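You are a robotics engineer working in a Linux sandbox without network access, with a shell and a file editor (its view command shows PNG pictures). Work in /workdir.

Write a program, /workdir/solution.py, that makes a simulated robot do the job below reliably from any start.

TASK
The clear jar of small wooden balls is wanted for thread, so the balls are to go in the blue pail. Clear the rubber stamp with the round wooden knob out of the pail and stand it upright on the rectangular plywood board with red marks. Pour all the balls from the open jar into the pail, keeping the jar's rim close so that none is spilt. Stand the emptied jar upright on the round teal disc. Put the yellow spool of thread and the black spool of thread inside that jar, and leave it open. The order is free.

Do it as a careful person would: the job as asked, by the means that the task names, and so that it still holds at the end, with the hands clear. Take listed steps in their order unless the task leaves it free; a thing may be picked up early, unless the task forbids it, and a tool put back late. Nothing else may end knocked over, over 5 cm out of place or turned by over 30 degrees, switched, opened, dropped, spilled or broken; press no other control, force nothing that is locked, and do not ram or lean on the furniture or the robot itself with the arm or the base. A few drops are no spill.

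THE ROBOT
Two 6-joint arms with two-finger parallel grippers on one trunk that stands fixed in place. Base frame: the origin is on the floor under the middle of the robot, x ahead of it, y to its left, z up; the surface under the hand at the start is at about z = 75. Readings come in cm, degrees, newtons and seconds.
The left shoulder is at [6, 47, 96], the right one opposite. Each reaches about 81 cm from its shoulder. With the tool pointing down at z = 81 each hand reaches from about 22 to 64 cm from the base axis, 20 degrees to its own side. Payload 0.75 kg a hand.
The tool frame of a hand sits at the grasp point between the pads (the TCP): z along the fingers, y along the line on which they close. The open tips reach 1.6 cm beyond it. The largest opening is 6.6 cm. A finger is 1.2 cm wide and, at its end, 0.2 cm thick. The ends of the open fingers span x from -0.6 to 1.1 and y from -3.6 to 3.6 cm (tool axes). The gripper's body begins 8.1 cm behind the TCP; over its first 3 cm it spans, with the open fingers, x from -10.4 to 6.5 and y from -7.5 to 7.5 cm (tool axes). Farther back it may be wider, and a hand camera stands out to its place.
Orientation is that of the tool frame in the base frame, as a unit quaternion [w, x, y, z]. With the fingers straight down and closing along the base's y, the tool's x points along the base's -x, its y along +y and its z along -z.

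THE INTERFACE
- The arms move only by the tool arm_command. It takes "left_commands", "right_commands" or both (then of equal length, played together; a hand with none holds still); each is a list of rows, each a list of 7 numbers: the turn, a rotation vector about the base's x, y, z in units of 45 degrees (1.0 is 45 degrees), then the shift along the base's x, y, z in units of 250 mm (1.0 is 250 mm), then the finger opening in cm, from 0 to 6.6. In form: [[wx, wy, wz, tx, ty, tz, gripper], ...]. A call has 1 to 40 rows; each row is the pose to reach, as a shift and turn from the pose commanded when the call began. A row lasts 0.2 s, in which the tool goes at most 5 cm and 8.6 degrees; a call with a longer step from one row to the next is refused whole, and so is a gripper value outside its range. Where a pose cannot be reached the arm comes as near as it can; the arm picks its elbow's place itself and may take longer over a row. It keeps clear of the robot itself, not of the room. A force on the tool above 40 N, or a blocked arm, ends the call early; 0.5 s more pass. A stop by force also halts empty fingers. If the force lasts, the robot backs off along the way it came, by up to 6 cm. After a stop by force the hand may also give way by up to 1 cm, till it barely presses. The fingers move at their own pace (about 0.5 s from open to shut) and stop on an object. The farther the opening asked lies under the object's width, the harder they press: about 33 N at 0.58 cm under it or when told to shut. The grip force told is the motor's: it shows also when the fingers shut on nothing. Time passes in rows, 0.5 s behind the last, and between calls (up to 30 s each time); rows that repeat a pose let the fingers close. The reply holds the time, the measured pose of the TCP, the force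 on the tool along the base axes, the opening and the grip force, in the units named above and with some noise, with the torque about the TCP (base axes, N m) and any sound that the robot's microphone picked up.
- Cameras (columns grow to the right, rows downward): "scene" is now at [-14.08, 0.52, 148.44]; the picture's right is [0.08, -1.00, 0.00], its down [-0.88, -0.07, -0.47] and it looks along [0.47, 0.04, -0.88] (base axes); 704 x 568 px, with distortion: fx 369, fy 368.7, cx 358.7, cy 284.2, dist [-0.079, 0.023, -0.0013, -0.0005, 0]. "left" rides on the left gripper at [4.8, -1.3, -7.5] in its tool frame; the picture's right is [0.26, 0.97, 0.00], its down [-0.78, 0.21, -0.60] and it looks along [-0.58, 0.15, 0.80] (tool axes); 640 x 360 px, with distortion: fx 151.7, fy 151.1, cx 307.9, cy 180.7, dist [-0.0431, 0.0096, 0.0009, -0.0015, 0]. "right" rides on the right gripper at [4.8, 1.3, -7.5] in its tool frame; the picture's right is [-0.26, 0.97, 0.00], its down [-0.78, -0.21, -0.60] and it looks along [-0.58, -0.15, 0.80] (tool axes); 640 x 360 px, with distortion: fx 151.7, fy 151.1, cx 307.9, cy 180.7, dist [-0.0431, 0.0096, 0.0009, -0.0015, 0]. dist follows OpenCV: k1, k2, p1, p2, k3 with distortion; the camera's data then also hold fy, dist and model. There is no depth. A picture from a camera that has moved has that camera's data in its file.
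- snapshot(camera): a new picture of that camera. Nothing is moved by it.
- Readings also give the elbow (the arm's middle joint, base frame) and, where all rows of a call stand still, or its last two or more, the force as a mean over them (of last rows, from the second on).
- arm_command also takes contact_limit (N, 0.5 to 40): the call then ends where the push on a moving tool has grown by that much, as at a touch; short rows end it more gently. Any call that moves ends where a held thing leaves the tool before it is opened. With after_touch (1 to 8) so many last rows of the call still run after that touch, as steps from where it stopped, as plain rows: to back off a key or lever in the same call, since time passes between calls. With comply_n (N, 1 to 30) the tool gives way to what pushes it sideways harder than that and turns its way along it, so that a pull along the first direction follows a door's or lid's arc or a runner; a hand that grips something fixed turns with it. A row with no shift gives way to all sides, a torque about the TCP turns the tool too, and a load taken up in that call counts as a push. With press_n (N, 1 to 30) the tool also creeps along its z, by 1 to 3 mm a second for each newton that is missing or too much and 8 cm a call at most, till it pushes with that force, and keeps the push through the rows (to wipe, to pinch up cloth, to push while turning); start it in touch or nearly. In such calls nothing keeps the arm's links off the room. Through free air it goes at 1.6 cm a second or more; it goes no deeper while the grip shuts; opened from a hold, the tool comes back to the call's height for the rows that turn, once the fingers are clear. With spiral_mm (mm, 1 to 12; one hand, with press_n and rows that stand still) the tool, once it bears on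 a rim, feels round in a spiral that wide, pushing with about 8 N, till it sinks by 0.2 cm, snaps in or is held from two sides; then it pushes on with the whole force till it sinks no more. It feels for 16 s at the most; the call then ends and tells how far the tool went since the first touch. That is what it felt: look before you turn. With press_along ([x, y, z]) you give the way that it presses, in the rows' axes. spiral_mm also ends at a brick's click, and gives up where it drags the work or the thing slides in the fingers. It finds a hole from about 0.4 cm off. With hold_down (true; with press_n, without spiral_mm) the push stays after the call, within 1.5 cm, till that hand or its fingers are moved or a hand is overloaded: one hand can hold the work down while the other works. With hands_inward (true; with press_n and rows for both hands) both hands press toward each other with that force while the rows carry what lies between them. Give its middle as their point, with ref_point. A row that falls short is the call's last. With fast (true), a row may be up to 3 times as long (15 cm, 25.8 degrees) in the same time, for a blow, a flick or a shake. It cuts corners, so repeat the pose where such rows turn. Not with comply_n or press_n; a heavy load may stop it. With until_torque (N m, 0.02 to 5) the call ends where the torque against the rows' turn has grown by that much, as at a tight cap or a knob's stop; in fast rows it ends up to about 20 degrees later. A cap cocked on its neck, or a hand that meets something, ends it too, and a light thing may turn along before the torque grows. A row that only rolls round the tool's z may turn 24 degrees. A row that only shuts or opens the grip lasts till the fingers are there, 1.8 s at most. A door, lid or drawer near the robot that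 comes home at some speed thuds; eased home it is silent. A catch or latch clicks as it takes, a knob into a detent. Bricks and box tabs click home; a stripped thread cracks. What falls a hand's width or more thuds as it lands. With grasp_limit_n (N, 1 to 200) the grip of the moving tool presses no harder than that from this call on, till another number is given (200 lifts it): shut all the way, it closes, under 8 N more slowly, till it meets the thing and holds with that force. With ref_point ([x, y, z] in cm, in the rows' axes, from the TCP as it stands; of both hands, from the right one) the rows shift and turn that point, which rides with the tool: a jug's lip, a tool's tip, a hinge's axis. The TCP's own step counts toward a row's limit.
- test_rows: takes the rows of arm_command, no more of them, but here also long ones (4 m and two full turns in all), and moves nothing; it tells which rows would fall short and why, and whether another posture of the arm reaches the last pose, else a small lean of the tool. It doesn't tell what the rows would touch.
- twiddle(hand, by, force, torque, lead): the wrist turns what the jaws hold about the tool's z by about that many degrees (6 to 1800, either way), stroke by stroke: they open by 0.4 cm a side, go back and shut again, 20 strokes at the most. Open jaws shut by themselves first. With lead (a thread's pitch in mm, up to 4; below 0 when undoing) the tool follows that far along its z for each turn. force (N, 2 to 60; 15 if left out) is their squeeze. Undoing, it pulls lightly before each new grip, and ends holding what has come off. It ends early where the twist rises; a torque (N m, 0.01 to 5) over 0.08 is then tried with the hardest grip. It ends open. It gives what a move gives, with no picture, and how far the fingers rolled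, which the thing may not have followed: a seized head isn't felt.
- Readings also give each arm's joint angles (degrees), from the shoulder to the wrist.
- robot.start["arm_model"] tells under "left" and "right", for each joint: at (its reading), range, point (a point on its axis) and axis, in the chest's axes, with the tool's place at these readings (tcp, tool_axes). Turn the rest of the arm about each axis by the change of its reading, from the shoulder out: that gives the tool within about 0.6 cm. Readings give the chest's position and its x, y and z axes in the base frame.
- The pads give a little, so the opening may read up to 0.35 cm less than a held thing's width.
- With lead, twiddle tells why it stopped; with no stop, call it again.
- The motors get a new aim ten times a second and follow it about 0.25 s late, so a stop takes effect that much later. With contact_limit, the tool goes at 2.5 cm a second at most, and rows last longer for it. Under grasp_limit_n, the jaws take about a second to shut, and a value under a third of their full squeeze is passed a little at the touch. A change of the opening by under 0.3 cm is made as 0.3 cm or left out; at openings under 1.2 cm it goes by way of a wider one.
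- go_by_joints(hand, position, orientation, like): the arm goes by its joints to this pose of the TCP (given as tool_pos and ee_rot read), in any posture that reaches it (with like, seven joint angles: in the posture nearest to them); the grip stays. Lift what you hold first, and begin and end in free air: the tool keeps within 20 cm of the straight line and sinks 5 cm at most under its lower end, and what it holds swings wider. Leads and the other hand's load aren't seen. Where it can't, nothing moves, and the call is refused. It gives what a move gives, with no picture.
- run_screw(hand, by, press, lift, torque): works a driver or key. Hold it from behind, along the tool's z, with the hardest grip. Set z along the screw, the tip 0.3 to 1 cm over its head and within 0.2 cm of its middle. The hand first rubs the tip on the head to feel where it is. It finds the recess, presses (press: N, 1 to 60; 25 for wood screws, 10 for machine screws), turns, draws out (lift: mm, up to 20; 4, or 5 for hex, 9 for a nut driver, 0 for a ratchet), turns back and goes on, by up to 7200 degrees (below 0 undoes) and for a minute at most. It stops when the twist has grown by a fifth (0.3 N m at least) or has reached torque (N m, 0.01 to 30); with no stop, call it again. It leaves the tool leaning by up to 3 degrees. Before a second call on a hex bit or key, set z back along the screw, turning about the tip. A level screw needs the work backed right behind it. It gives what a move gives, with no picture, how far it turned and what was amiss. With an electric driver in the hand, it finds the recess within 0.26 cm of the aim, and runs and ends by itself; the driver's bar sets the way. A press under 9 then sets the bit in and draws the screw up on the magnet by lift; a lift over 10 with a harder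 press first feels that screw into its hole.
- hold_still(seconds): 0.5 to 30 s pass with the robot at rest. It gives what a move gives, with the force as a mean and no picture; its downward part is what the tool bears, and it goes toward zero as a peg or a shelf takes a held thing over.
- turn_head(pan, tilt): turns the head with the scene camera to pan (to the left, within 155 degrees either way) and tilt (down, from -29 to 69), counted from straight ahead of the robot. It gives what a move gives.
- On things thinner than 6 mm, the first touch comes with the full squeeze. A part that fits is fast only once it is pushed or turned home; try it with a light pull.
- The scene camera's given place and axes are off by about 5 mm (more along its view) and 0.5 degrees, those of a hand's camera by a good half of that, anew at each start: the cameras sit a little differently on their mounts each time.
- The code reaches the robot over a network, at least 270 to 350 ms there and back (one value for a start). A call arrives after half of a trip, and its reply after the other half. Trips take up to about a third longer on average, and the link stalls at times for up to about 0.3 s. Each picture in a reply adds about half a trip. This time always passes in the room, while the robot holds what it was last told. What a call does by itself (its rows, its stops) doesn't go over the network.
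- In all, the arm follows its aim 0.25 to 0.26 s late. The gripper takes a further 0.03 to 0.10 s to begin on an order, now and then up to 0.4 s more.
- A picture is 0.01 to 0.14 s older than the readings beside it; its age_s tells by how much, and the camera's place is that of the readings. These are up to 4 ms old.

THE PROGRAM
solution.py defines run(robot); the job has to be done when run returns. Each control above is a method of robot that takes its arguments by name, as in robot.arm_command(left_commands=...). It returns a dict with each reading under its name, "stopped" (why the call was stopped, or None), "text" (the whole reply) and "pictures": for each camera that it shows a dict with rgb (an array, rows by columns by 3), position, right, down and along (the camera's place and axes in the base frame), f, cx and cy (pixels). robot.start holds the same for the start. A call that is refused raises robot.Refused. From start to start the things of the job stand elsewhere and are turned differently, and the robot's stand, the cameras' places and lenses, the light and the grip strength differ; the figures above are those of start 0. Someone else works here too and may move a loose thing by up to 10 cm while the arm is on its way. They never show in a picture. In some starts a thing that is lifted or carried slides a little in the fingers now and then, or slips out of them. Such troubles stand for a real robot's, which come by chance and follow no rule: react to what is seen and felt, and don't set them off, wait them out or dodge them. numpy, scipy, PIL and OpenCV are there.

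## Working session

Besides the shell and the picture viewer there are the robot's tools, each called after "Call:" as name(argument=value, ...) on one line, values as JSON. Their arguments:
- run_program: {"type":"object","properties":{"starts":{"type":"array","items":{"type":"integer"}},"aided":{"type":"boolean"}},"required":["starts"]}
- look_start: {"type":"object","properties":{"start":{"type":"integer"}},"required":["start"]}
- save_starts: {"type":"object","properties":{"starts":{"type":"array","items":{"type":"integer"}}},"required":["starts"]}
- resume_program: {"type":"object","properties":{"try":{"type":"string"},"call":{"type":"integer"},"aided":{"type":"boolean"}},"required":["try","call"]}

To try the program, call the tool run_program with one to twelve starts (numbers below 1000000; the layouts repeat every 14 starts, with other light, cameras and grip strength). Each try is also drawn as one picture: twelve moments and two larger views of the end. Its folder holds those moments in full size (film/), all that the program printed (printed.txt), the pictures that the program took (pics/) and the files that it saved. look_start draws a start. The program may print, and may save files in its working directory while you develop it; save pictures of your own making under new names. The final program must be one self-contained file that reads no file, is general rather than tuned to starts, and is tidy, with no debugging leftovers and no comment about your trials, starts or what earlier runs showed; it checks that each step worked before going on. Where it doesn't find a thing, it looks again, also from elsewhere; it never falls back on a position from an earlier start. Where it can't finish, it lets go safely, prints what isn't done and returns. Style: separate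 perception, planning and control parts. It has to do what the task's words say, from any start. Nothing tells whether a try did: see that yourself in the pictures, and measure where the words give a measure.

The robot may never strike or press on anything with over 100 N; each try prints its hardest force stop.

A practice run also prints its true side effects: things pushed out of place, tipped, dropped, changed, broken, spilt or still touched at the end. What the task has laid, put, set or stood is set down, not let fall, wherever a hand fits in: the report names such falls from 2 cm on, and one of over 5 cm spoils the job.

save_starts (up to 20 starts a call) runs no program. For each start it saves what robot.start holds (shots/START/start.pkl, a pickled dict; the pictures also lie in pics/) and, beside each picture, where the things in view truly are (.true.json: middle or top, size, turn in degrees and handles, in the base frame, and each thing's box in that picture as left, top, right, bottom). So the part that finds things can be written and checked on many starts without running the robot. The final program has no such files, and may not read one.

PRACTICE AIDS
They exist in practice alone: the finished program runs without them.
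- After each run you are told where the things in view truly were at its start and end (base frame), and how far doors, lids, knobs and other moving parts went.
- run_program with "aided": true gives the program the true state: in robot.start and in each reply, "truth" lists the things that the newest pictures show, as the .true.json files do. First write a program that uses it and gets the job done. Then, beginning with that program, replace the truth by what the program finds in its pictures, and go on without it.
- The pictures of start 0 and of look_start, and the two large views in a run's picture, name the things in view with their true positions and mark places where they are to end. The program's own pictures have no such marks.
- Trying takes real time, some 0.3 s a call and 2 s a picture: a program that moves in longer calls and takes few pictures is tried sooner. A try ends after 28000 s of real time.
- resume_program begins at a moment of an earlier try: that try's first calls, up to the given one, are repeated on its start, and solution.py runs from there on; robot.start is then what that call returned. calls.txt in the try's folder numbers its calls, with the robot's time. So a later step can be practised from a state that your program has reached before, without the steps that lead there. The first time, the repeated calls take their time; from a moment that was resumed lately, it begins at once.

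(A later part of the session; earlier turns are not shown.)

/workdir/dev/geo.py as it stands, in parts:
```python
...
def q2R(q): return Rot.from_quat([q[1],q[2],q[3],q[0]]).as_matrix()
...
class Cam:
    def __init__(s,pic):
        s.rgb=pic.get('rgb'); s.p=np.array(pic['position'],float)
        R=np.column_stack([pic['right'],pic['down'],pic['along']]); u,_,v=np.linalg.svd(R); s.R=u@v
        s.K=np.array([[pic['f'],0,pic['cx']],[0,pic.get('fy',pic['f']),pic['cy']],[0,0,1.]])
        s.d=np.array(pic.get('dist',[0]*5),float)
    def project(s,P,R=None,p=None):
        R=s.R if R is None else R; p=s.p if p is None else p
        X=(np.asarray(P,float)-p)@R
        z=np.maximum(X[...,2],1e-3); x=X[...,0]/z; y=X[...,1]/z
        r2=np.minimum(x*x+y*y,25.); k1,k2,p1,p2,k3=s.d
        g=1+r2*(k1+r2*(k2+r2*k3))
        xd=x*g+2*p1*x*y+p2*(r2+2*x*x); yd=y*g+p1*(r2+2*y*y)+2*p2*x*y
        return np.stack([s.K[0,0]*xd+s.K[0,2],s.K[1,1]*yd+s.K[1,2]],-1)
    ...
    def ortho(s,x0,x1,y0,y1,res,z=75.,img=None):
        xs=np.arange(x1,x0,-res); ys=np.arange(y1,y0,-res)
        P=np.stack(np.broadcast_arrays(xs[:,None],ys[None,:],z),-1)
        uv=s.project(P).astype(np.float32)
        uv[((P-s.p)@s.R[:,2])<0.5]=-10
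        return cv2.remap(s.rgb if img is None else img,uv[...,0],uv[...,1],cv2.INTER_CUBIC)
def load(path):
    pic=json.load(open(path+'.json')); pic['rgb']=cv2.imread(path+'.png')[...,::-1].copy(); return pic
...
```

```bash
cd /workdir && cat > /tmp/t.py <<'EOF'
import sys,time; sys.path.insert(0,'dev')
from geo import *
np.set_printoptions(suppress=True,linewidth=200)
rows=[]
for s in range(60):
    c=Cam(load(f'shots/{s}/pics/000_scene')); o=c.ortho(26,60,-50,50,0.25); m=np.median(o.reshape(-1,3),0)
    hp=o[...,1].astype(float)-cv2.GaussianBlur(o[...,1].astype(float),(0,0),1.5)
    rows.append((s,m,c.K[0,0],np.median(abs(hp)),o))
M=np.array([r[1] for r in rows]); print('table rgb min',M.min(0),'max',M.max(0),'r/b',(M[:,0]/M[:,2]).min(),(M[:,0]/M[:,2]).max(),'f',min(r[2] for r in rows),max(r[2] for r in rows),'noise',min(r[3] for r in rows),max(r[3] for r in rows))
pick=list(np.argsort(M.sum(1))[[0,1,-1,-2]])+list(np.argsort(M[:,0]/M[:,2])[[0,1,-1,-2]])+list(np.argsort([r[3] for r in rows])[[0,-1]])+list(np.argsort([r[2] for r in rows])[[0,1]])
print(pick)
ims=[cv2.resize(rows[i][4],None,fx=1.55,fy=1.55,interpolation=cv2.INTER_CUBIC) for i in pick]
cv2.imwrite('/tmp/a.png',np.vstack([np.hstack(ims[k:k+3]) for k in range(0,12,3)])[...,::-1])
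EOF
python3 /tmp/t.py
```

```text
table rgb min [90. 78. 71.] max [173. 139. 123.] r/b 1.087378640776699 1.569767441860465 f 287.2 400.1 noise 1.0754813263344545 1.8598845347642268
[np.int64(58), np.int64(3), np.int64(50), np.int64(34), np.int64(25), np.int64(14), np.int64(23), np.int64(53), np.int64(6), np.int64(56), np.int64(25), np.int64(18)]
```

View /tmp/a.png

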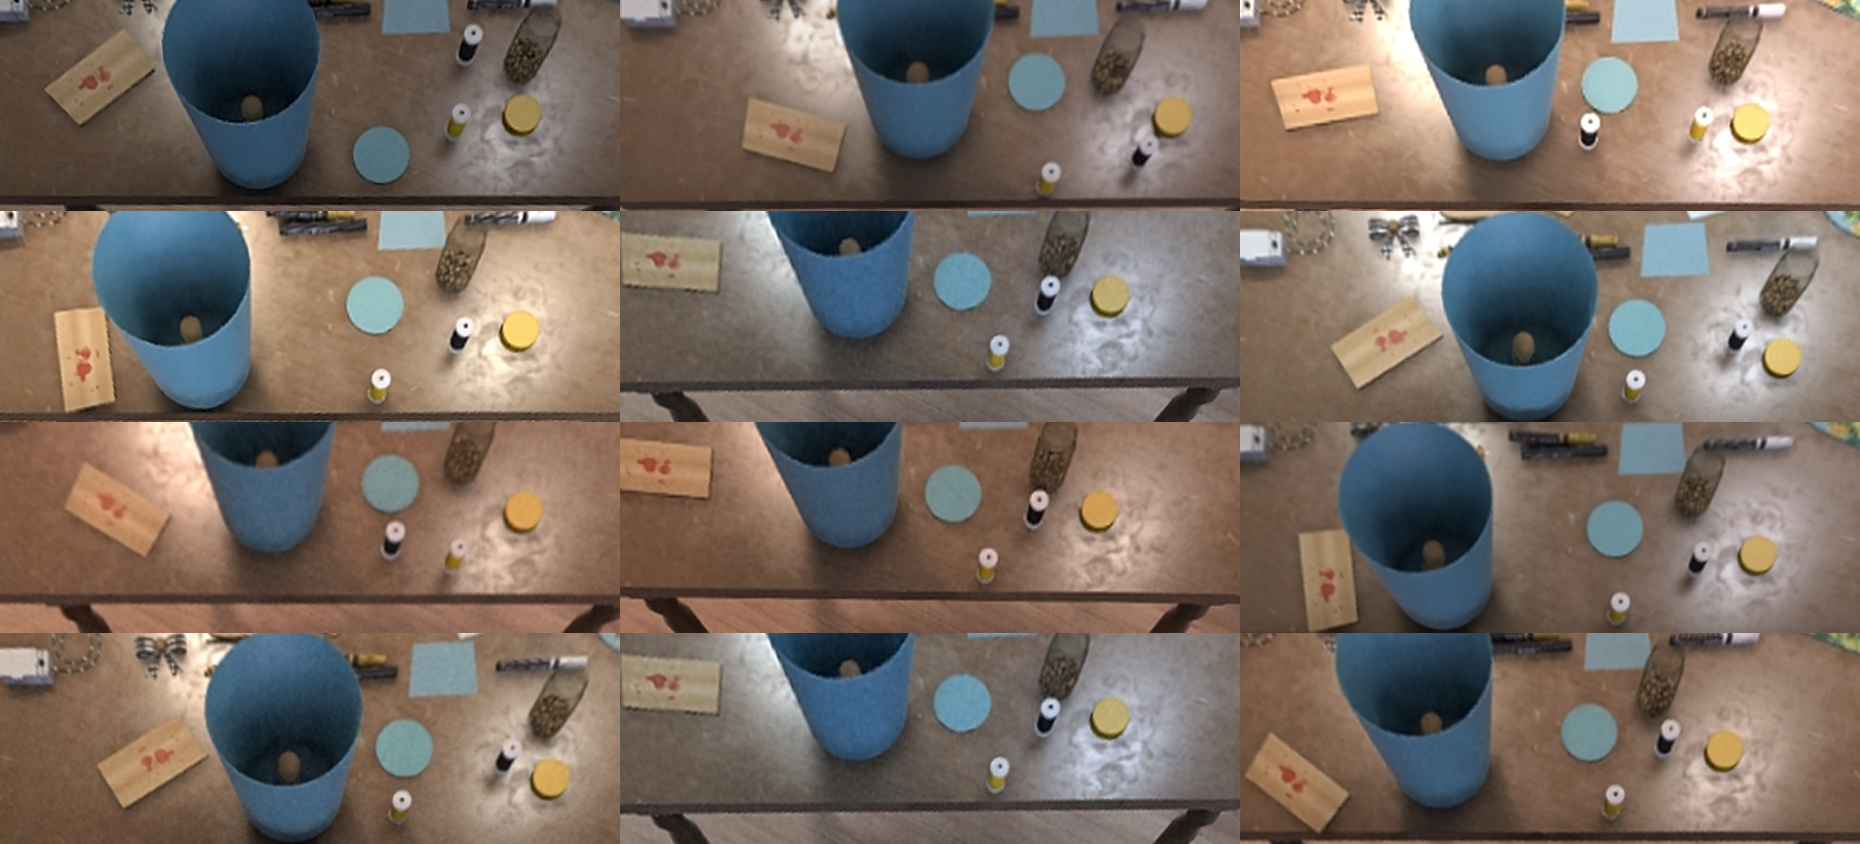

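```bash
cd /workdir && cat > /tmp/t.py <<'EOF'
import sys,time; sys.path.insert(0,'dev')
from reg import *
import collections
np.set_printoptions(suppress=True,linewidth=200,precision=2)
def F(rgb):
    l=np.log(rgb.astype(np.float32)+8); return np.dstack([l.mean(2),l[...,0]-l[...,1],l[...,1]-l[...,2]])
S=collections.defaultdict(list)
def samp(c,f,P):
    uv=c.project(np.array(P).reshape(1,-1,3)).astype(np.float32); return cv2.remap(f,uv[...,0],uv[...,1],cv2.INTER_LINEAR)[0]
rng=np.random.default_rng(0)
def disc(c,r,z,r0=0,n=60):
    a=rng.uniform(0,6.28,n); q=np.sqrt(rng.uniform(r0*r0,r*r,n)); return np.c_[c[0]+q*np.cos(a),c[1]+q*np.sin(a),np.full(n,z)]
errs=[]
for s in range(60):
    T=json.load(open(f'shots/{s}/pics/000_scene.true.json'))['things']; by=collections.defaultdict(list)
    for t in T: by[t['name']].append(np.array(t['centre']))
    c=Cam(load(f'shots/{s}/pics/000_scene')); f=F(c.rgb)
    tab=np.c_[rng.uniform(32,58,3000),rng.uniform(-45,45,3000),np.full(3000,75)]
    v=samp(c,f,tab); v=v[v[:,1]+v[:,2]>-0.1]; m=np.median(v,0); f=f-m; S['table'].append(v-m)
    D=by['teal wooden round'][0]; P=disc(D,7,75.5,n=4000); v=samp(c,f,P); k=v[:,1]<-0.3; ctr=D
    for _ in range(4): ctr=P[k&(np.linalg.norm((P-ctr)[:,:2],axis=1)<5.3)].mean(0)
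    e=ctr-D; e[2]=0; errs.append(e); c.p-=e
    S['disc'].append(samp(c,f,disc(D,3.5,75.5)))
    p=by['slop pail'][0]; S['pail_out'].append(samp(c,f,disc(p-[8.3,0,0],2,82))); S['pail_in'].append(samp(c,f,disc(p+[0,0,0],8,92,4)))
    S['knob'].append(samp(c,f,disc(p,0.5,82.5)))
    b=by['plywood offcut'][0]; v=samp(c,f,disc(b,3.5,75.6,n=300)); S['ply'].append(v[np.argsort(v[:,1])[:150]]); S['red'].append(v[np.argsort(-v[:,1])[:20]])
    S['balls'].append(samp(c,f,disc(by['craft ball jar'][0],1.8,77)))
    for p in by['thread spool']:
        S['flange'].append(samp(c,f,disc(p,1.0,79.3,0.7))); u=(c.p-p); u[2]=0; u/=np.linalg.norm(u)
        v=samp(c,f,disc(p+1.25*u,0.4,77)); S['yellow' if v[:,2].mean()>0.25 else 'black'].append(v)
for k,v in S.items():
    m=np.array([np.median(x,0) for x in v]); a=np.vstack(v)
    print('%9s'%k,'median of pics: lo',m.min(0),'mid',np.median(m,0),'hi',m.max(0),' pixels 5/95',np.percentile(a,5,0),np.percentile(a,95,0))
print(np.array(errs).std(0),np.abs(errs).max(0))
EOF
python3 /tmp/t.py
```

```text
    table median of pics: lo [-0. -0. -0.] mid [0. 0. 0.] hi [0. 0. 0.]  pixels 5/95 [-0.52 -0.1  -0.12] [0.44 0.07 0.12]
     disc median of pics: lo [ 0.14 -0.45 -0.22] mid [ 0.21 -0.42 -0.19] hi [ 0.27 -0.38 -0.16]  pixels 5/95 [ 0.15 -0.44 -0.22] [ 0.26 -0.39 -0.17]
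 pail_out median of pics: lo [-0.3  -0.57 -0.43] mid [-0.18 -0.54 -0.4 ] hi [-0.1  -0.46 -0.32]  pixels 5/95 [-0.31 -0.58 -0.43] [-0.11 -0.48 -0.34]
  pail_in median of pics: lo [-0.77 -0.63 -0.42] mid [-0.5  -0.59 -0.39] hi [-0.26 -0.55 -0.32]  pixels 5/95 [-1.36 -0.68 -0.43] [-0.02 -0.46 -0.31]
     knob median of pics: lo [-0.54 -0.02  0.04] mid [-0.42  0.03  0.09] hi [-0.24  0.07  0.15]  pixels 5/95 [-0.55 -0.01  0.04] [-0.31  0.06  0.13]
      ply median of pics: lo [0.13 0.01 0.07] mid [0.21 0.04 0.11] hi [0.29 0.05 0.14]  pixels 5/95 [0.1  0.01 0.07] [0.3  0.05 0.16]
      red median of pics: lo [-0.32  0.27  0.03] mid [-0.14  0.41  0.08] hi [0.04 0.5  0.14]  pixels 5/95 [-0.29  0.31  0.03] [-0.01  0.49  0.14]
    balls median of pics: lo [-0.63 -0.02  0.06] mid [-0.54  0.02  0.1 ] hi [-0.45  0.05  0.14]  pixels 5/95 [-0.81 -0.02  0.03] [-0.27  0.07  0.18]
   flange median of pics: lo [ 0.42 -0.19 -0.19] mid [ 0.52 -0.13 -0.16] hi [ 0.61 -0.1  -0.12]  pixels 5/95 [ 0.44 -0.15 -0.2 ] [ 0.59 -0.1  -0.12]
   yellow median of pics: lo [-0.8  -0.02  0.65] mid [-0.42  0.02  0.94] hi [-0.19  0.06  1.07]  pixels 5/95 [-0.77 -0.02  0.63] [-0.27  0.06  1.08]
    black median of pics: lo [-1.78 -0.14 -0.32] mid [-1.45 -0.09 -0.26] hi [-1.29 -0.03 -0.14]  pixels 5/95 [-1.7  -0.15 -0.33] [-1.27 -0.02 -0.17]
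[0.57 0.59 0.  ] [1.95 1.39 0.  ]
```

```bash
cd /workdir && cat > /tmp/t.py <<'EOF'
import sys,time; sys.path.insert(0,'dev')
from geo import *
from scipy.ndimage import gaussian_filter1d
from scipy.optimize import least_squares
np.set_printoptions(suppress=True,linewidth=200,precision=3)
def model(m):
    xa,xb,zt,y,ka,kb=m; P=[];N=[]
    for s in(-1,1):
        for f in np.linspace(.25,.75,5): P.append([xb+f*(xa-xb),s*y,zt]);N.append([0,0,1])
        for d in np.linspace(.3,2.0,8):
            P.append([xb-kb*d,s*(y+.05*d),zt-d]);N.append([-1,0,.25])
            P.append([xa+ka*d,s*(y+.15+.39*d),zt-d]);N.append([1,0,.25])
    N=np.array(N,float); return np.array(P),N/np.linalg.norm(N,axis=1)[:,None]
def offs(c,g,P,N,off,reach):
    t=np.linspace(-reach,reach,41); uv=c.project(P[:,None]+t[None,:,None]*N[:,None]-off).astype(np.float32)
    pr=cv2.remap(g,uv[...,0],uv[...,1],cv2.INTER_LINEAR); sl=gaussian_filter1d(pr,0.04/(t[1]-t[0]),axis=1,order=1)
    k=np.clip(sl.argmax(1),1,39); i=np.arange(len(k)); a,b,cc=sl[i,k-1],sl[i,k],sl[i,k+1]
    o=t[k]+np.clip(0.5*(a-cc)/(a-2*b+cc-1e-9),-1,1)*(t[1]-t[0]); return c.project(P+o[:,None]*N-off)
cams=[]
for s in range(60):
    st=pickle.load(open(f'shots/{s}/start.pkl','rb'))
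    for h in('left','right'):
        c=Cam(st['pictures'][h]); R=q2R(st[h+'_ee_rot']); p=np.array(st[h+'_tool_pos'])
        c.p=R.T@(c.p-p); c.R=R.T@c.R; c.g=c.rgb.astype(np.float32).mean(2); c.h=h; c.off=np.zeros(3); cams.append(c)
print('nominal',np.mean([c.p for c in cams[::2]],0),np.std([c.p for c in cams[::2]],0),np.mean([c.p for c in cams[1::2]],0))
m=np.array([.8,-.4,1.6,3.4,.28,.28])
def resid(c,m,off,E):
    P,N=model(m); T=np.cross(N,[0,1,0]); T[np.abs(N[:,0])>.5]=0
    P2,_=model(m); a=c.project(P-off)
    # tangent from neighbours on the same edge
    return a
def tang(c,m,off):
    P,N=model(m); T=np.zeros_like(P)
    for b in(0,21):
        T[b:b+5]=P[b+4]-P[b]; T[b+5:b+21:2]=P[b+7]-P[b+5]; T[b+6:b+21:2]=P[b+8]-P[b+6]
    t=c.project(P+.01*T-off)-c.project(P-off); t/=np.linalg.norm(t,axis=1)[:,None]; return np.c_[-t[:,1],t[:,0]]
for it in range(6):
    P,N=model(m)
    for c in cams:
        for reach in([.9,.5] if it<2 else [.3]):
            c.E=offs(c,np.minimum(c.g,70) if reach>.4 else c.g,P,N,c.off,reach); c.n=tang(c,m,c.off)
            c.off=least_squares(lambda o:np.r_[((c.project(P-o)-c.E)*c.n).sum(1),o/1.0],c.off,loss='cauchy',f_scale=2. if it==0 else .5).x
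        c.res=((c.project(P-c.off)-c.E)*c.n).sum(1)
    O=np.array([c.off for c in cams]); mean=O.mean(0); mean[1]=0
    for c in cams: c.off=c.off-mean
    def f(x):
        P,_=model(x); return np.concatenate([((c.project(P-c.off)-c.E)*c.n).sum(1) for c in cams])
    m=least_squares(f,m-np.array([mean[0],mean[0],mean[2],0,0,0]),loss='cauchy',f_scale=.5).x
    print(it,m,'mean L',O[::2].mean(0),'R',O[1::2].mean(0),'sd',O.std(0),'max',abs(O).max(0),'res',np.median([np.median(abs(c.res)) for c in cams]),np.sort([np.mean(abs(c.res)<.6) for c in cams])[:8])
print(np.median([c.res for c in cams[1::2]],0))
ims=[]
for c in cams[:6]:
    im=cv2.resize(c.rgb,None,fx=3,fy=3,interpolation=cv2.INTER_CUBIC)
    for u in c.project(model(m)[0]-c.off): cv2.circle(im,tuple(int(round(v*3+1)) for v in u),1,(0,255,0),-1)
    ims.append(im[350:680,620:1260])
cv2.imwrite('/tmp/a.png',np.vstack([np.hstack(ims[:2]),np.hstack(ims[2:4])])[...,::-1])
EOF
python3 /tmp/t.py
```

```text
nominal [ 4.815 -1.276 -7.399] [0.031 0.015 0.051] [ 4.822  1.269 -7.452]
0 [ 0.76  -0.192  1.702  3.397  0.22   0.284] mean L [0.023 0.059 0.075] R [-0.031 -0.007  0.22 ] sd [0.254 0.162 0.316] max [0.687 0.416 1.042] res 1.0391227101769611 [0.048 0.071 0.071 0.071 0.071 0.095 0.119 0.143]
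1 [ 0.747 -0.191  1.761  3.397  0.224  0.28 ] mean L [ 0.032  0.054 -0.132] R [-0.024 -0.004  0.037] sd [0.261 0.179 0.324] max [0.709 0.425 1.15 ] res 0.2199576090853829 [0.5   0.548 0.548 0.548 0.548 0.571 0.643 0.643]
2 [ 0.763 -0.252  1.85   3.395  0.216  0.274] mean L [ 0.045  0.05  -0.228] R [-0.008 -0.001 -0.068] sd [0.263 0.179 0.326] max [0.728 0.428 1.282] res 0.21509821389326872 [0.667 0.714 0.714 0.714 0.738 0.738 0.738 0.738]
3 [ 0.762 -0.256  1.855  3.395  0.216  0.272] mean L [ 0.027  0.048 -0.082] R [-0.023  0.004  0.069] sd [0.264 0.179 0.33 ] max [0.707 0.415 1.146] res 0.1724940731329352 [0.571 0.643 0.69  0.69  0.69  0.714 0.714 0.762]
4 [ 0.762 -0.256  1.855  3.395  0.216  0.272] mean L [ 0.024  0.049 -0.074] R [-0.025  0.004  0.075] sd [0.264 0.18  0.329] max [0.704 0.415 1.14 ] res 0.16661114190924922 [0.595 0.667 0.69  0.69  0.69  0.69  0.714 0.714]
5 [ 0.762 -0.256  1.855  3.394  0.216  0.272] mean L [ 0.025  0.048 -0.076] R [-0.025  0.004  0.075] sd [0.264 0.18  0.329] max [0.704 0.416 1.146] res 0.1694428911191436 [0.571 0.69  0.69  0.69  0.69  0.714 0.738 0.738]
[ 0.149  0.088  0.068  0.068  0.092 -0.122  0.191 -0.052  0.137 -0.036  0.096 -0.023  0.07   0.075  0.079  0.097  0.123  0.138  0.108  0.14   0.142  0.257  0.243  0.137  0.171  0.176 -0.179  0.129
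 -0.119  0.15  -0.025  0.125  0.109  0.095 -0.015  0.108  0.113  0.111  0.333  0.172  0.409  0.208]
```

View /tmp/a.png

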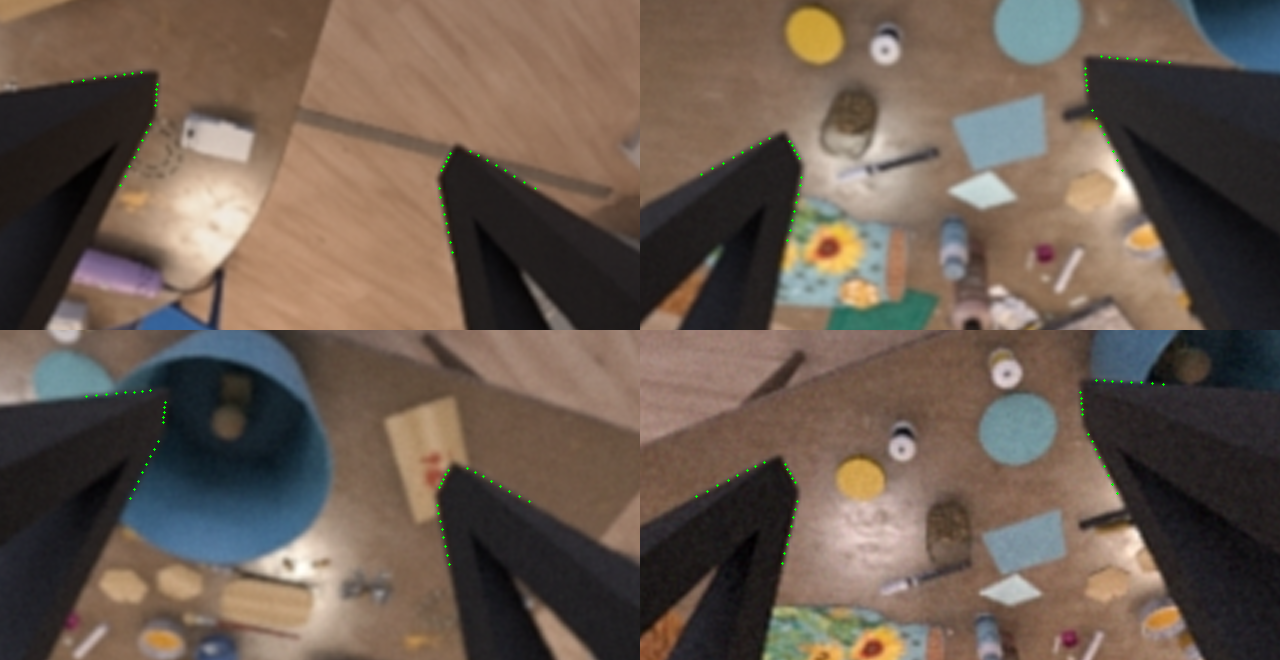

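```bash
mkdir -p /workdir/src && cd /workdir && cat > src/a_common.py <<'EOF'
"""Empty the jar of wooden balls into the pail and keep the two thread spools in it.

Lengths are in cm and angles in degrees unless noted. Places are given in the frame in which
the head camera sees the table; each hand finds its own pose in that frame from its camera.
"""
from collections import namedtuple

import cv2
import numpy as np
from scipy.ndimage import gaussian_filter1d
from scipy.optimize import least_squares
from scipy.spatial.transform import Rotation

# Sizes of the things.
TABLE = 75.0
PAIL_RADIUS, PAIL_FOOT_RADIUS, PAIL_HEIGHT, PAIL_FLOOR = 9.55, 7.7, 17.0, 0.4
KNOB_RADIUS, KNOB_HEIGHT, STAMP_RADIUS = 1.6, 6.2, 3.5
BOARD_LENGTH, BOARD_WIDTH, BOARD_HEIGHT = 16.0, 8.0, 0.6
DISC_RADIUS, DISC_HEIGHT = 4.5, 0.5
JAR_RADIUS, JAR_HEIGHT, JAR_FLOOR, NECK_RADIUS, MOUTH_RADIUS = 2.88, 8.0, 0.4, 2.5, 2.28
SPOOL_RADIUS, SPOOL_HEIGHT, THREAD_RADIUS = 1.4, 4.3, 1.25
RIM = TABLE + PAIL_HEIGHT

# The gripper, in tool axes.
OPEN = 6.6
TIP = 1.6
PAD_X = 0.3

UP = np.array([0.0, 0.0, 1.0])


class Setback(Exception):
    """A step did not go as planned; it can be tried again after a new look."""


# ======================================================================================
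# Geometry
# ======================================================================================

class Pose(namedtuple("Pose", "p R")):
    """A frame: origin p, and axes as the columns of R."""

    def to_world(self, points):
        return np.asarray(points, float) @ self.R.T + self.p

    def to_local(self, points):
        return (np.asarray(points, float) - self.p) @ self.R

    def carry(self, other):
        return Pose(self.to_world(other.p), self.R @ other.R)

    def inverse(self):
        return Pose(-self.p @ self.R, self.R.T)

    def shifted(self, shift):
        return Pose(self.p + shift, self.R)

    def blend(self, other, share):
        return Pose(self.p + share * (other.p - self.p),
                    turn(share * turn_of(other.R @ self.R.T)) @ self.R)


def turn(vector):
    """Rotation matrix of a rotation vector in radians."""
    return cv2.Rodrigues(np.asarray(vector, float))[0]


def turn_of(matrix):
    return Rotation.from_matrix(matrix).as_rotvec()


def unit(vector):
    return vector / np.maximum(np.linalg.norm(vector, axis=-1, keepdims=True), 1e-9)


def at_height(place, z):
    return np.array([place[0], place[1], z])


def flat_distance(a, b):
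    return float(np.hypot(a[0] - b[0], a[1] - b[1]))


def ring(radius, z=0.0, count=12, span=(0, 360)):
    angles = np.radians(span[0] + (span[1] - span[0]) * (np.arange(count) + 0.5) / count)
    return np.column_stack([radius * np.cos(angles), radius * np.sin(angles), np.full(count, z)])


def lattice(*axes):
    return np.stack(np.meshgrid(*axes, indexing="ij"), -1).reshape(-1, len(axes))


def finger_points(opening, length=9.5, step=1.0):
    """Edges of the two wedge-shaped fingers, in tool axes."""
    points = []
    for back in np.arange(0.0, length + 1e-6, step):
        half = 0.55 + 0.28 * min(back, 7.0)
        for out in (0.05 * back, 0.1 + 0.39 * min(back, 6.6)):
            points += [(PAD_X + a * half, b * (opening / 2 + out), TIP - back)
                       for a in (-1, 0, 1) for b in (-1, 1)]
    return np.array(points)

EOF
cat > src/b_perception.py <<'EOF'

# ======================================================================================
# Perception
# ======================================================================================

# A colour is (brightness, red over green, green over blue) in logs, relative to the table top.
Colour = namedtuple("Colour", "mean spread")
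TEAL = Colour((0.2, -0.42, -0.19), (0.6, 0.12, 0.12))
WHITE = Colour((0.55, -0.13, -0.16), (0.3, 0.12, 0.12))
PLYWOOD = Colour((0.2, 0.04, 0.11), (0.4, 0.1, 0.12))
RED = Colour((-0.14, 0.42, 0.08), (0.5, 0.17, 0.18))
BALLS = Colour((-0.6, 0.02, 0.12), (0.45, 0.1, 0.14))
THREADS = {"yellow": Colour((-0.4, 0.02, 0.95), (0.6, 0.15, 0.45)),
           "black": Colour((-1.5, -0.09, -0.24), (0.55, 0.2, 0.25))}

# Weights of red, green and blue that make an outline stand out.
BRIGHTNESS = np.array([1, 1, 1]) / 3
BLUENESS = np.array([-1.0, 0.4, 0.6])
WARMTH = np.array([1.0, -0.5, -0.15])
YELLOWNESS = np.array([0.5, 0.5, -1.0])
WHITENESS = np.array([0.0, 0.0, 1.0])

WORK_ZONE = ((22.0, 66.0), (-52.0, 52.0))
MAP_ZONE = ((22.0, 88.0), (-60.0, 54.0))

Circle = namedtuple("Circle", "centre scale support")


class View:
    """One picture with its camera model."""

    def __init__(self, picture):
        self.rgb = picture["rgb"].astype(np.float32)
        left, _, right = np.linalg.svd(
            np.column_stack([picture["right"], picture["down"], picture["along"]]))
        self.pose = Pose(np.array(picture["position"], float), left @ right)
        self.matrix = np.array([[picture["f"], 0, picture["cx"]],
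                                [0, picture.get("fy", picture["f"]), picture["cy"]], [0, 0, 1.0]])
        self.distortion = np.array(picture.get("dist", np.zeros(5)), float)
        self.hidden = np.zeros(self.rgb.shape[:2], np.uint8)
        self.table = None

    def project(self, points, pose=None):
        local = (pose or self.pose).to_local(points)
        depth = np.maximum(local[..., 2], 1e-3)
        x, y = np.clip(local[..., 0] / depth, -4, 4), np.clip(local[..., 1] / depth, -4, 4)
        k1, k2, p1, p2, k3 = self.distortion
        r2 = np.minimum(x * x + y * y, 8.0)
        gain = 1 + r2 * (k1 + r2 * (k2 + r2 * k3))
        u = x * gain + 2 * p1 * x * y + p2 * (r2 + 2 * x * x)
        v = y * gain + 2 * p2 * x * y + p1 * (r2 + 2 * y * y)
        pixels = np.stack([u, v], -1) * self.matrix.diagonal()[:2] + self.matrix[:2, 2]
        return np.where(local[..., 2:] > 0.1, pixels, -1e4)

    def rays(self, pixels):
        """Unit sight lines in the camera's own axes."""
        flat = cv2.undistortPointsIter(np.asarray(pixels, float).reshape(-1, 1, 2), self.matrix,
                                       self.distortion, None, None, (3, 20, 1e-6)).reshape(-1, 2)
        return unit(np.column_stack([flat, np.ones(len(flat))])).reshape(*pixels.shape[:-1], 3)

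    def sample(self, image, points):
        """Values of a one-channel image at points in space; NaN where the picture has none."""
        pixels = self.project(points).astype(np.float32)
        count = pixels.size // 2
        padded = np.resize(pixels, (-(-count // 1024), 1024, 2))
        image = np.where(self.hidden, np.nan, image).astype(np.float32)
        values = cv2.remap(image, padded, None, cv2.INTER_LINEAR, borderValue=np.nan)
        return values.ravel()[:count].reshape(pixels.shape[:-1])

    def hide(self, points):
        """Ignore the part of the picture that a convex body covers."""
        hull = cv2.convexHull(np.round(self.project(points)).astype(np.int32))
        cv2.fillConvexPoly(self.hidden, hull, 1)
        cv2.polylines(self.hidden, [hull], True, 1, 5)

    def channel(self, weights):
        return (self.rgb / self.table) @ weights

    def tint(self):
        logs = np.log((self.rgb + 8) / (self.table + 8))
        return np.dstack([logs.mean(2), logs[..., 0] - logs[..., 1], logs[..., 1] - logs[..., 2]])

    def likeness(self, colour):
        return np.exp(-0.5 * (((self.tint() - colour.mean) / colour.spread) ** 2).sum(2))


def table_colour(view):
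    """Colour of the bare table top in this camera, the reference for all other colours."""
    points = lattice(np.arange(32, 58, 0.7), np.arange(-45, 45, 0.7), [TABLE])
    seen = np.column_stack([view.sample(view.rgb[..., k], points) for k in range(3)])
    seen = seen[np.isfinite(seen).all(1)]
    seen = seen[(seen[:, 0] > seen[:, 2]) & (seen.sum(1) > 150)]
    if len(seen) < 100:
        raise Setback("the table is not in view")
    return np.median(seen, axis=0)


def seen_mean(values, least=0.4):
    """Mean over the last axis of what is in view; NaN if too little of it is."""
    seen = np.isfinite(values)
    count = seen.sum(-1)
    total = np.where(seen, values, 0).sum(-1) / np.maximum(count, 1)
    return np.where(count >= least * values.shape[-1], total, np.nan)


def around(place, reach):
    return (place[0] - reach, place[0] + reach), (place[1] - reach, place[1] + reach)


class Spots:
    """Candidate places on a level, each with axes (toward the camera, sideways, up)."""

    def __init__(self, view, zone, step, z):
        self.view = view
        self.places = lattice(np.arange(*zone[0], step), np.arange(*zone[1], step), [z])
        toward = unit((view.pose.p - self.places) * [1, 1, 0] + 1e-6 * np.array([1, 0, 0]))
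        self.axes = np.stack([toward, np.cross(UP, toward), np.broadcast_to(UP, toward.shape)], 1)

    def sample(self, image, pattern):
        return self.view.sample(image, self.places[:, None] + np.asarray(pattern) @ self.axes)

    def mean(self, image, pattern):
        return seen_mean(self.sample(image, pattern))

    def best(self, score, least):
        score = np.nan_to_num(score, nan=-1.0)
        index = score.argmax()
        self.view.score = score[index]
        return self.places[index] if score[index] >= least else None


def edge_offsets(view, image, points, normals, reach):
    """How far along each normal the image falls most steeply, and by how much."""
    steps = np.linspace(-reach, reach, 41)
    profile = view.sample(image, points[:, None] + steps[:, None] * normals[:, None])
    pixel = np.linalg.norm(points - view.pose.p, axis=1).mean() / view.matrix[0, 0]
    width = max(0.7 * pixel / (steps[1] - steps[0]), 0.7)
    fall = np.nan_to_num(-gaussian_filter1d(profile, width, axis=1, order=1))
    peak = np.clip(fall.argmax(1), 1, len(steps) - 2)
    before, top, after = (fall[np.arange(len(peak)), peak + k] for k in (-1, 0, 1))
    fine = np.clip(0.5 * (after - before) / np.maximum(2 * top - before - after, 1e-9), -1, 1)
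    is_peak = (top >= before) & (top >= after) & (before != 0) & (after != 0)
    return steps[peak] + fine * (steps[1] - steps[0]), np.where(is_peak, 3.5 * width * top, 0.0)


def fit_circle(view, image, centre, radius, reach, contrast, normal=UP, slack=0.1):
    """Fit the outline of a circle that is brighter than its surroundings in the image."""
    first = unit(np.cross(normal, [0.8, 0.6, 0.0]))
    plane = np.array([first, np.cross(normal, first)])
    spokes = ring(1.0, count=72)[:, :2]
    design = np.column_stack([spokes, np.ones(len(spokes))])
    pixel = np.linalg.norm(centre - view.pose.p) / view.matrix[0, 0]
    size = radius
    for narrowing in (1.0, 0.7, 0.5):
        offsets, strength = edge_offsets(view, image, centre + size * spokes @ plane,
                                         spokes @ plane, max(narrowing * reach, 3 * pixel))
        strong = strength > contrast
        fix = np.zeros(3)
        for tolerance in np.geomspace(max(reach, pixel), 0.6 * pixel, 6):
            weight = strong / (1 + ((offsets - design @ fix) / tolerance) ** 2)
            hold = pixel / (slack * radius)
            fix = np.linalg.lstsq(np.vstack([design * weight[:, None], np.diag([0.1, 0.1, hold])]),
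                                  np.r_[offsets * weight, 0, 0, hold * (radius - size)], rcond=None)[0]
        centre, size = centre + fix[:2] @ plane, size + fix[2]
    support = np.mean(strong & (np.abs(offsets - design @ fix) < pixel))
    return Circle(centre, size / radius, support)


def ranged(view, circle):
    """Centre of a fitted circle of known size, with its distance taken from how large it looks."""
    return view.pose.p + (circle.centre - view.pose.p) / circle.scale


def find_pail(view, zone=WORK_ZONE):
    blue = np.clip((-0.15 - view.tint()[..., 1]) / 0.2, 0, 1)
    spots = Spots(view, zone, 0.7, RIM)
    inside = np.vstack([ring(0.88 * PAIL_RADIUS, count=20), ring(0.6 * PAIL_RADIUS)])
    outside = ring(1.12 * PAIL_RADIUS, count=16, span=(70, 290))
    place = spots.best(spots.mean(blue, inside) - spots.mean(blue, outside), 0.55)
    if place is None:
        return None
    rim = fit_circle(view, view.channel(BLUENESS), place, PAIL_RADIUS, 1.6, 0.15, slack=0.005)
    return at_height(rim.centre, TABLE) if rim.support > 0.25 else None


def find_disc(view, zone=WORK_ZONE):
    teal = view.likeness(TEAL)
    spots = Spots(view, zone, 0.5, TABLE + DISC_HEIGHT)
    inside = ring(DISC_RADIUS - 0.6, count=20)
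    outside = ring(DISC_RADIUS + 0.8, count=20)
    place = spots.best(spots.mean(teal, inside) - spots.mean(teal, outside), 0.45)
    if place is None:
        return None
    edge = fit_circle(view, view.channel(BLUENESS), place, DISC_RADIUS, 0.9, 0.15, slack=0.02)
    return edge.centre if edge.support > 0.4 else None


def find_board(view, zone=WORK_ZONE):
    """Middle of the plywood board: found by its red marks, then placed by its four edges."""
    red = view.likeness(RED)
    spots = Spots(view, zone, 0.6, TABLE + BOARD_HEIGHT)
    marks = spots.mean(red, np.vstack([ring(0.7, count=5), ring(1.4, count=9), ring(2.1)]))
    wood = spots.mean(view.likeness(PLYWOOD), ring(3.4, count=16))
    place = spots.best(np.sqrt(np.minimum(marks, 0.4) * wood), 0.25)
    if place is None:
        return None
    yellow = np.clip(view.channel(YELLOWNESS), 0.0, 0.2)
    ends = lattice([-BOARD_LENGTH / 2, BOARD_LENGTH / 2], np.linspace(-3, 3, 7), [0])
    sides = lattice(np.linspace(-7, 7, 12), [-BOARD_WIDTH / 2, BOARD_WIDTH / 2], [0])
    border = np.vstack([ends, sides])
    outward = np.sign(np.vstack([ends * [1, 0, 0], sides * [0, 1, 0]]))
    yaw = 0.0
    for reach, step, yaws, margin in ((2.0, 0.5, np.arange(0, 180, 6), 0.7),
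                                      (0.6, 0.15, np.arange(-4, 5), 0.3)):
        places = place + lattice(*[np.arange(-reach, reach + 1e-6, step)] * 2, [0])
        turns = np.array([turn(np.radians(yaw + extra) * UP).T for extra in yaws])
        inner, outer = (view.sample(yellow, places[:, None, None] + (border + k * outward) @ turns)
                        for k in (-margin, margin))
        contrast = np.nan_to_num(inner - outer).mean(-1)
        index = np.unravel_index(contrast.argmax(), contrast.shape)
        place, yaw = places[index[0]], yaw + yaws[index[1]]
    return place


def find_spool(view, name, zone=WORK_ZONE):
    """Foot of the standing spool with thread of this colour."""
    white, thread = view.likeness(WHITE), view.likeness(THREADS[name])
    spots = Spots(view, zone, 0.3, TABLE)
    top = spots.mean(white, ring(0.9, SPOOL_HEIGHT, 8))
    body = spots.mean(thread, np.vstack([ring(THREAD_RADIUS, z, 3, (-45, 45)) for z in (0.9, 1.8, 2.7)]))
    beside = spots.mean(thread, lattice([0, 1], [-2.0, 2.0], [1.8]))
    place = spots.best(np.sqrt(top * np.maximum(body - beside, 0)), 0.5)
    if place is None:
        return None
    flange = fit_flange(view, place + SPOOL_HEIGHT * UP, slack=0.01)
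    return at_height(flange.centre, TABLE) if flange.support > 0.3 else place


def fit_flange(view, centre, slack=0.1):
    return fit_circle(view, view.channel(WHITENESS), centre, SPOOL_RADIUS, 0.7, 0.2, slack=slack)


def find_full_jar(view, zone=WORK_ZONE):
    """Foot of the jar, by the mottled heap of balls in it."""
    brightness = view.tint()[..., 0]
    spots = Spots(view, zone, 0.4, TABLE)
    heap = np.vstack([ring(2.3, z, 7, (-65, 65)) for z in (1.0, 1.8, 2.6)] + [ring(1.2, 3.0, 7)])
    beside = np.vstack([ring(3.7, 0.0, 7, (-80, 80)), lattice([0], [-3.6, 3.6], [1.5, 3.0])])
    shade = spots.sample(brightness, heap)
    grain = seen_mean(np.abs(shade - spots.sample(brightness, heap + [0.2, 0.4, 0.0])))
    darker = seen_mean(np.clip(spots.sample(brightness, beside) - seen_mean(shade)[:, None], 0, 0.6))
    colour = spots.mean(view.likeness(BALLS), heap)
    return spots.best(colour * darker / 0.6 * np.minimum(grain / 0.1, 1), 0.25)


def fit_jar_sides(view, foot):
    """Refine the jar's foot from the two upright edges of its body, seen from nearby."""
    distance = flat_distance(foot, view.pose.p)
    away = unit((foot - view.pose.p) * [1, 1, 0])
    side = np.cross(UP, away)
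    step = 0.03
    across = np.arange(-5.0, 5.0, step)
    points = foot + across[:, None, None] * side + np.linspace(0.8, 4.6, 24)[:, None] * UP
    image = view.sample(view.channel(BRIGHTNESS), points)
    rise = gaussian_filter1d(image, 2.0, axis=0, order=1) / (gaussian_filter1d(image, 8.0, axis=0) + 0.1)
    rise = np.nan_to_num(np.clip(rise, -0.04, 0.04)).mean(1)
    width = across[None, :] - across[:, None]
    expected = 2 * distance * np.tan(np.arcsin(JAR_RADIUS / distance))
    score = np.where(np.abs(width / expected - 1) < 0.12,
                     np.sqrt(np.outer(np.maximum(-rise, 0), np.maximum(rise, 0))), 0)
    first, second = np.unravel_index(score.argmax(), score.shape)
    view.score = score[first, second]
    if score[first, second] < 0.005:
        return None
    low, high = np.arctan(across[[first, second]] / distance)
    middle = (low + high) / 2
    sight = np.cos(middle) * away + np.sin(middle) * side
    return at_height(view.pose.p + JAR_RADIUS / np.sin((high - low) / 2) * sight, foot[2])


def find_knob(view, near, reach):
    """Centre of the stamp's knob, seen from above against the pail."""
    warm = view.channel(WARMTH)
    spots = Spots(view, around(near, reach), 0.2, near[2])
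    inside = spots.mean(warm, np.vstack([ring(0.5, count=4), ring(1.15)]))
    place = spots.best(inside - spots.mean(warm, ring(2.1, count=20)), 0.04)
    if place is None:
        return None
    edge = fit_circle(view, warm, place, KNOB_RADIUS, 0.6, 0.03, unit(view.pose.p - place))
    return edge if edge.support > 0.4 else None


def find_camera_mount(view, tool):
    """How far the hand camera sits from its stated place, in tool axes, by the open fingertips."""
    points, normals, tangents = [], [], []
    for side in (-1, 1):
        near, far = np.array([0.84, side * 3.32, TIP]), np.array([-0.15, side * 3.32, TIP])
        edges = ((far, near - far, (0, 0, 1), np.linspace(0.25, 0.75, 5)),
                 (far, np.array([-0.27, side * 0.05, -1]), (-1, 0, 0.25), np.linspace(0.3, 2, 8)),
                 (near + [0, side * 0.15, 0], np.array([0.22, side * 0.39, -1]), (1, 0, 0.25),
                  np.linspace(0.3, 2, 8)))
        for start, direction, normal, shares in edges:
            points += [start + share * direction for share in shares]
            normals += [normal] * len(shares)
            tangents += [direction] * len(shares)
    points, normals = tool.to_world(points), unit(np.array(normals)) @ tool.R.T
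    along = unit(view.project(points + 0.01 * np.array(tangents) @ tool.R.T) - view.project(points))
    across = np.column_stack([-along[:, 1], along[:, 0]])
    dark = -view.rgb.mean(2)
    shift = np.zeros(3)
    for reach, image, scale in ((1.2, np.maximum(dark, -70), 2.0), (0.8, np.maximum(dark, -70), 1.0),
                                (0.4, dark, 0.5), (0.3, dark, 0.5)):
        offsets, _ = edge_offsets(view, image, points - shift, normals, reach)
        found = view.project(points - shift + offsets[:, None] * normals)
        fit = least_squares(lambda s: np.r_[((view.project(points - s) - found) * across).sum(1), s],
                            shift, loss="cauchy", f_scale=scale)
        shift = fit.x
    return shift @ tool.R, np.mean(np.abs(fit.fun[:-3]) < 0.7)


def match_table(view, survey, sights, pose, search, least):
    """Points of the table top in the head camera's picture, and the pixels that show them here."""
    def features(rgb):
        logs = np.log(rgb + 12)
        grey = logs.mean(2)
        return np.dstack([grey, 1.2 * (logs[..., 0] - logs[..., 2]), 2.5 * (logs[..., 1] - grey)])

    half = 8
    rays = sights @ pose.R.T
    points = pose.p + rays * ((TABLE + 0.2 - pose.p[2]) / np.minimum(rays[..., 2:], -1e-3))
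    valid = rays[..., 2] < -0.2
    for axis, (low, high) in enumerate(MAP_ZONE):
        valid &= (points[..., axis] > low) & (points[..., axis] < high)
    expected = cv2.remap(features(survey.rgb), survey.project(points).astype(np.float32), None,
                         cv2.INTER_LINEAR)
    expected = cv2.GaussianBlur(expected, (0, 0), 0.7)
    actual = cv2.GaussianBlur(features(view.rgb), (0, 0), 0.8)
    valid = cv2.erode(valid.astype(np.uint8), np.ones((2 * half + 3,) * 2), borderValue=0)
    corners = sum(cv2.cornerMinEigenVal(np.ascontiguousarray(expected[..., k]), 7) for k in range(3))
    corners *= valid * (1 - view.hidden)
    rows, columns = np.nonzero((corners == cv2.dilate(corners, np.ones((7, 7))))
                               & (corners > 0.002 * corners.max()))
    places, pixels = [], []
    for index in np.argsort(-corners[rows, columns])[:400]:
        v, u = rows[index], columns[index]
        top, left = max(0, v - half - search), max(0, u - half - search)
        score = cv2.matchTemplate(actual[top:v + half + search + 1, left:u + half + search + 1],
                                  expected[v - half:v + half + 1, u - half:u + half + 1],
                                  cv2.TM_CCOEFF_NORMED)
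        _, peak, _, (a, b) = cv2.minMaxLoc(score)
        if peak > least and 0 < a < score.shape[1] - 1 and 0 < b < score.shape[0] - 1:
            before = np.array([score[b, a - 1], score[b - 1, a]])
            after = np.array([score[b, a + 1], score[b + 1, a]])
            fine = 0.5 * (after - before) / (2 * peak - before - after + 1e-9)
            places.append(points[v, u])
            pixels.append(np.array([left + a + half, top + b + half]) + fine)
    return np.array(places), np.array(pixels)


def commonest_turn(seen, wanted):
    """The small rotation that brings the most sight lines onto their targets."""
    best, most = np.eye(3), 0.0
    for pair in np.random.default_rng(0).integers(len(seen), size=(200, 2)):
        left, _, right = np.linalg.svd(wanted[pair].T @ seen[pair])
        guess = left @ np.diag([1, 1, np.linalg.det(left @ right)]) @ right
        count = np.exp(-(np.linalg.norm(seen @ guess.T - wanted, axis=1) / 0.02) ** 2).sum()
        if count > most and np.trace(guess) > 2.97:
            best, most = guess, count
    return best


def locate_hand(view, survey, camera_pose, error, spread):
    """The hand's pose error (turn in radians, shift) that lines its picture up with the survey.

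    camera_pose maps an error to the camera's pose; error and spread are the prior.
    """
    height, width = view.hidden.shape
    sights = view.rays(lattice(np.arange(height), np.arange(width))[:, ::-1]).reshape(height, width, 3)
    estimate = error.copy()
    for search, least, scales in ((24, 0.7, (3, 3, 2, 2)), (5, 0.8, (1.5, 1.5, 1, 1)),
                                  (3, 0.8, (1.2, 0.8, 0.8, 0.8))):
        pose = camera_pose(estimate)
        places, pixels = match_table(view, survey, sights, pose, search, least)
        if len(places) < 12:
            return None
        if search > 5:
            rough = commonest_turn(view.rays(pixels) @ pose.R.T, unit(places - pose.p))
            estimate[:3] += turn_of(rough)
            estimate[3:] += pose.p - camera_pose(estimate).p

        def misfit(guess):
            return view.project(places, camera_pose(guess)) - pixels

        for scale in scales:
            weight = 1 / (1 + (misfit(estimate) ** 2).sum(1, keepdims=True) / scale ** 2)
            estimate = least_squares(lambda e: np.r_[(misfit(e) * weight).ravel(), (e - error) / spread],
                                     estimate, method="lm").x
    view.matches = (np.linalg.norm(misfit(estimate), axis=1) < 1.2).sum()
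    return estimate if view.matches >= 12 else None

EOF
cat > dev/t_scene.py <<'EOF'
import json,pickle,sys,time,collections
exec(open('src/a_common.py').read()+open('src/b_perception.py').read())
np.set_printoptions(suppress=True,linewidth=200,precision=2)
E=collections.defaultdict(list);S=collections.defaultdict(list);TT=collections.defaultdict(float)
N=int(sys.argv[1]) if len(sys.argv)>1 else 60
for s in range(N):
    st=pickle.load(open(f'shots/{s}/start.pkl','rb')); T=json.load(open(f'shots/{s}/pics/000_scene.true.json'))['things']
    v=View(st['pictures']['scene']); v.table=table_colour(v)
    e0=None
    for n,tn,f in [('disc','teal wooden round',find_disc),('pail','slop pail',find_pail),('board','plywood offcut',find_board),('jar','craft ball jar',find_full_jar),('yellow','thread spool',lambda v:find_spool(v,'yellow')),('black','thread spool',lambda v:find_spool(v,'black'))]:
        t=time.time(); p=f(v); TT[n]+=time.time()-t; S[n].append(v.score)
        if p is None: print(s,n,'None',v.score); continue
        e=min([(p-t['centre'])[:2] for t in T if t['name']==tn],key=np.linalg.norm)
        if e0 is None: e0=e
        elif np.linalg.norm(e-e0)>1.2: print(s,n,'off',e-e0,v.score)
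        E[n].append(e if n=='disc' else e-e0)
for n in E: print(n,'mean',np.mean(E[n],0),'sd',np.std(E[n],0),'max',np.abs(E[n]).max(0),'score',np.percentile(S[n],[0,10,50,100]),'t %.2f'%(TT[n]/N))
EOF
python3 dev/t_scene.py
```

```text
1 jar off [-1.26  0.03] 0.6491287764260254
4 jar off [-1.25  0.61] 0.6513548128793744
5 jar off [-1.03  0.62] 0.7357330053697799
12 board off [0.08 1.2 ] 0.6128520265366296
15 jar off [-0.94  0.78] 0.6428353486885215
19 jar off [-1.14  0.8 ] 0.670272861206104
25 board off [-0.91  0.89] 0.5332199186479829
32 jar off [-1.27  0.64] 0.6911449858051013
33 board off [0.55 1.71] 0.5976499958973808
46 jar off [-1.14  0.47] 0.7486199096711311
47 jar off [-1.22  0.63] 0.6536078569406061
disc mean [0.36 0.07] sd [0.57 0.57] max [1.85 1.44] score [0.79 0.87 0.93 0.98] t 0.09
pail mean [ 0.2  -0.06] sd [0.19 0.25] max [0.94 0.94] score [0.92 0.95 0.97 1.  ] t 0.05
board mean [-0.26  0.09] sd [0.57 0.54] max [1.08 1.71] score [0.48 0.55 0.6  0.62] t 0.10
jar mean [-0.6   0.25] sd [0.37 0.33] max [1.27 0.8 ] score [0.58 0.65 0.75 0.86] t 0.24
yellow mean [-0.18  0.01] sd [0.09 0.07] max [0.39 0.2 ] score [0.63 0.71 0.77 0.89] t 0.14
black mean [-0.16  0.01] sd [0.13 0.1 ] max [0.46 0.34] score [0.72 0.82 0.86 0.92] t 0.14
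```

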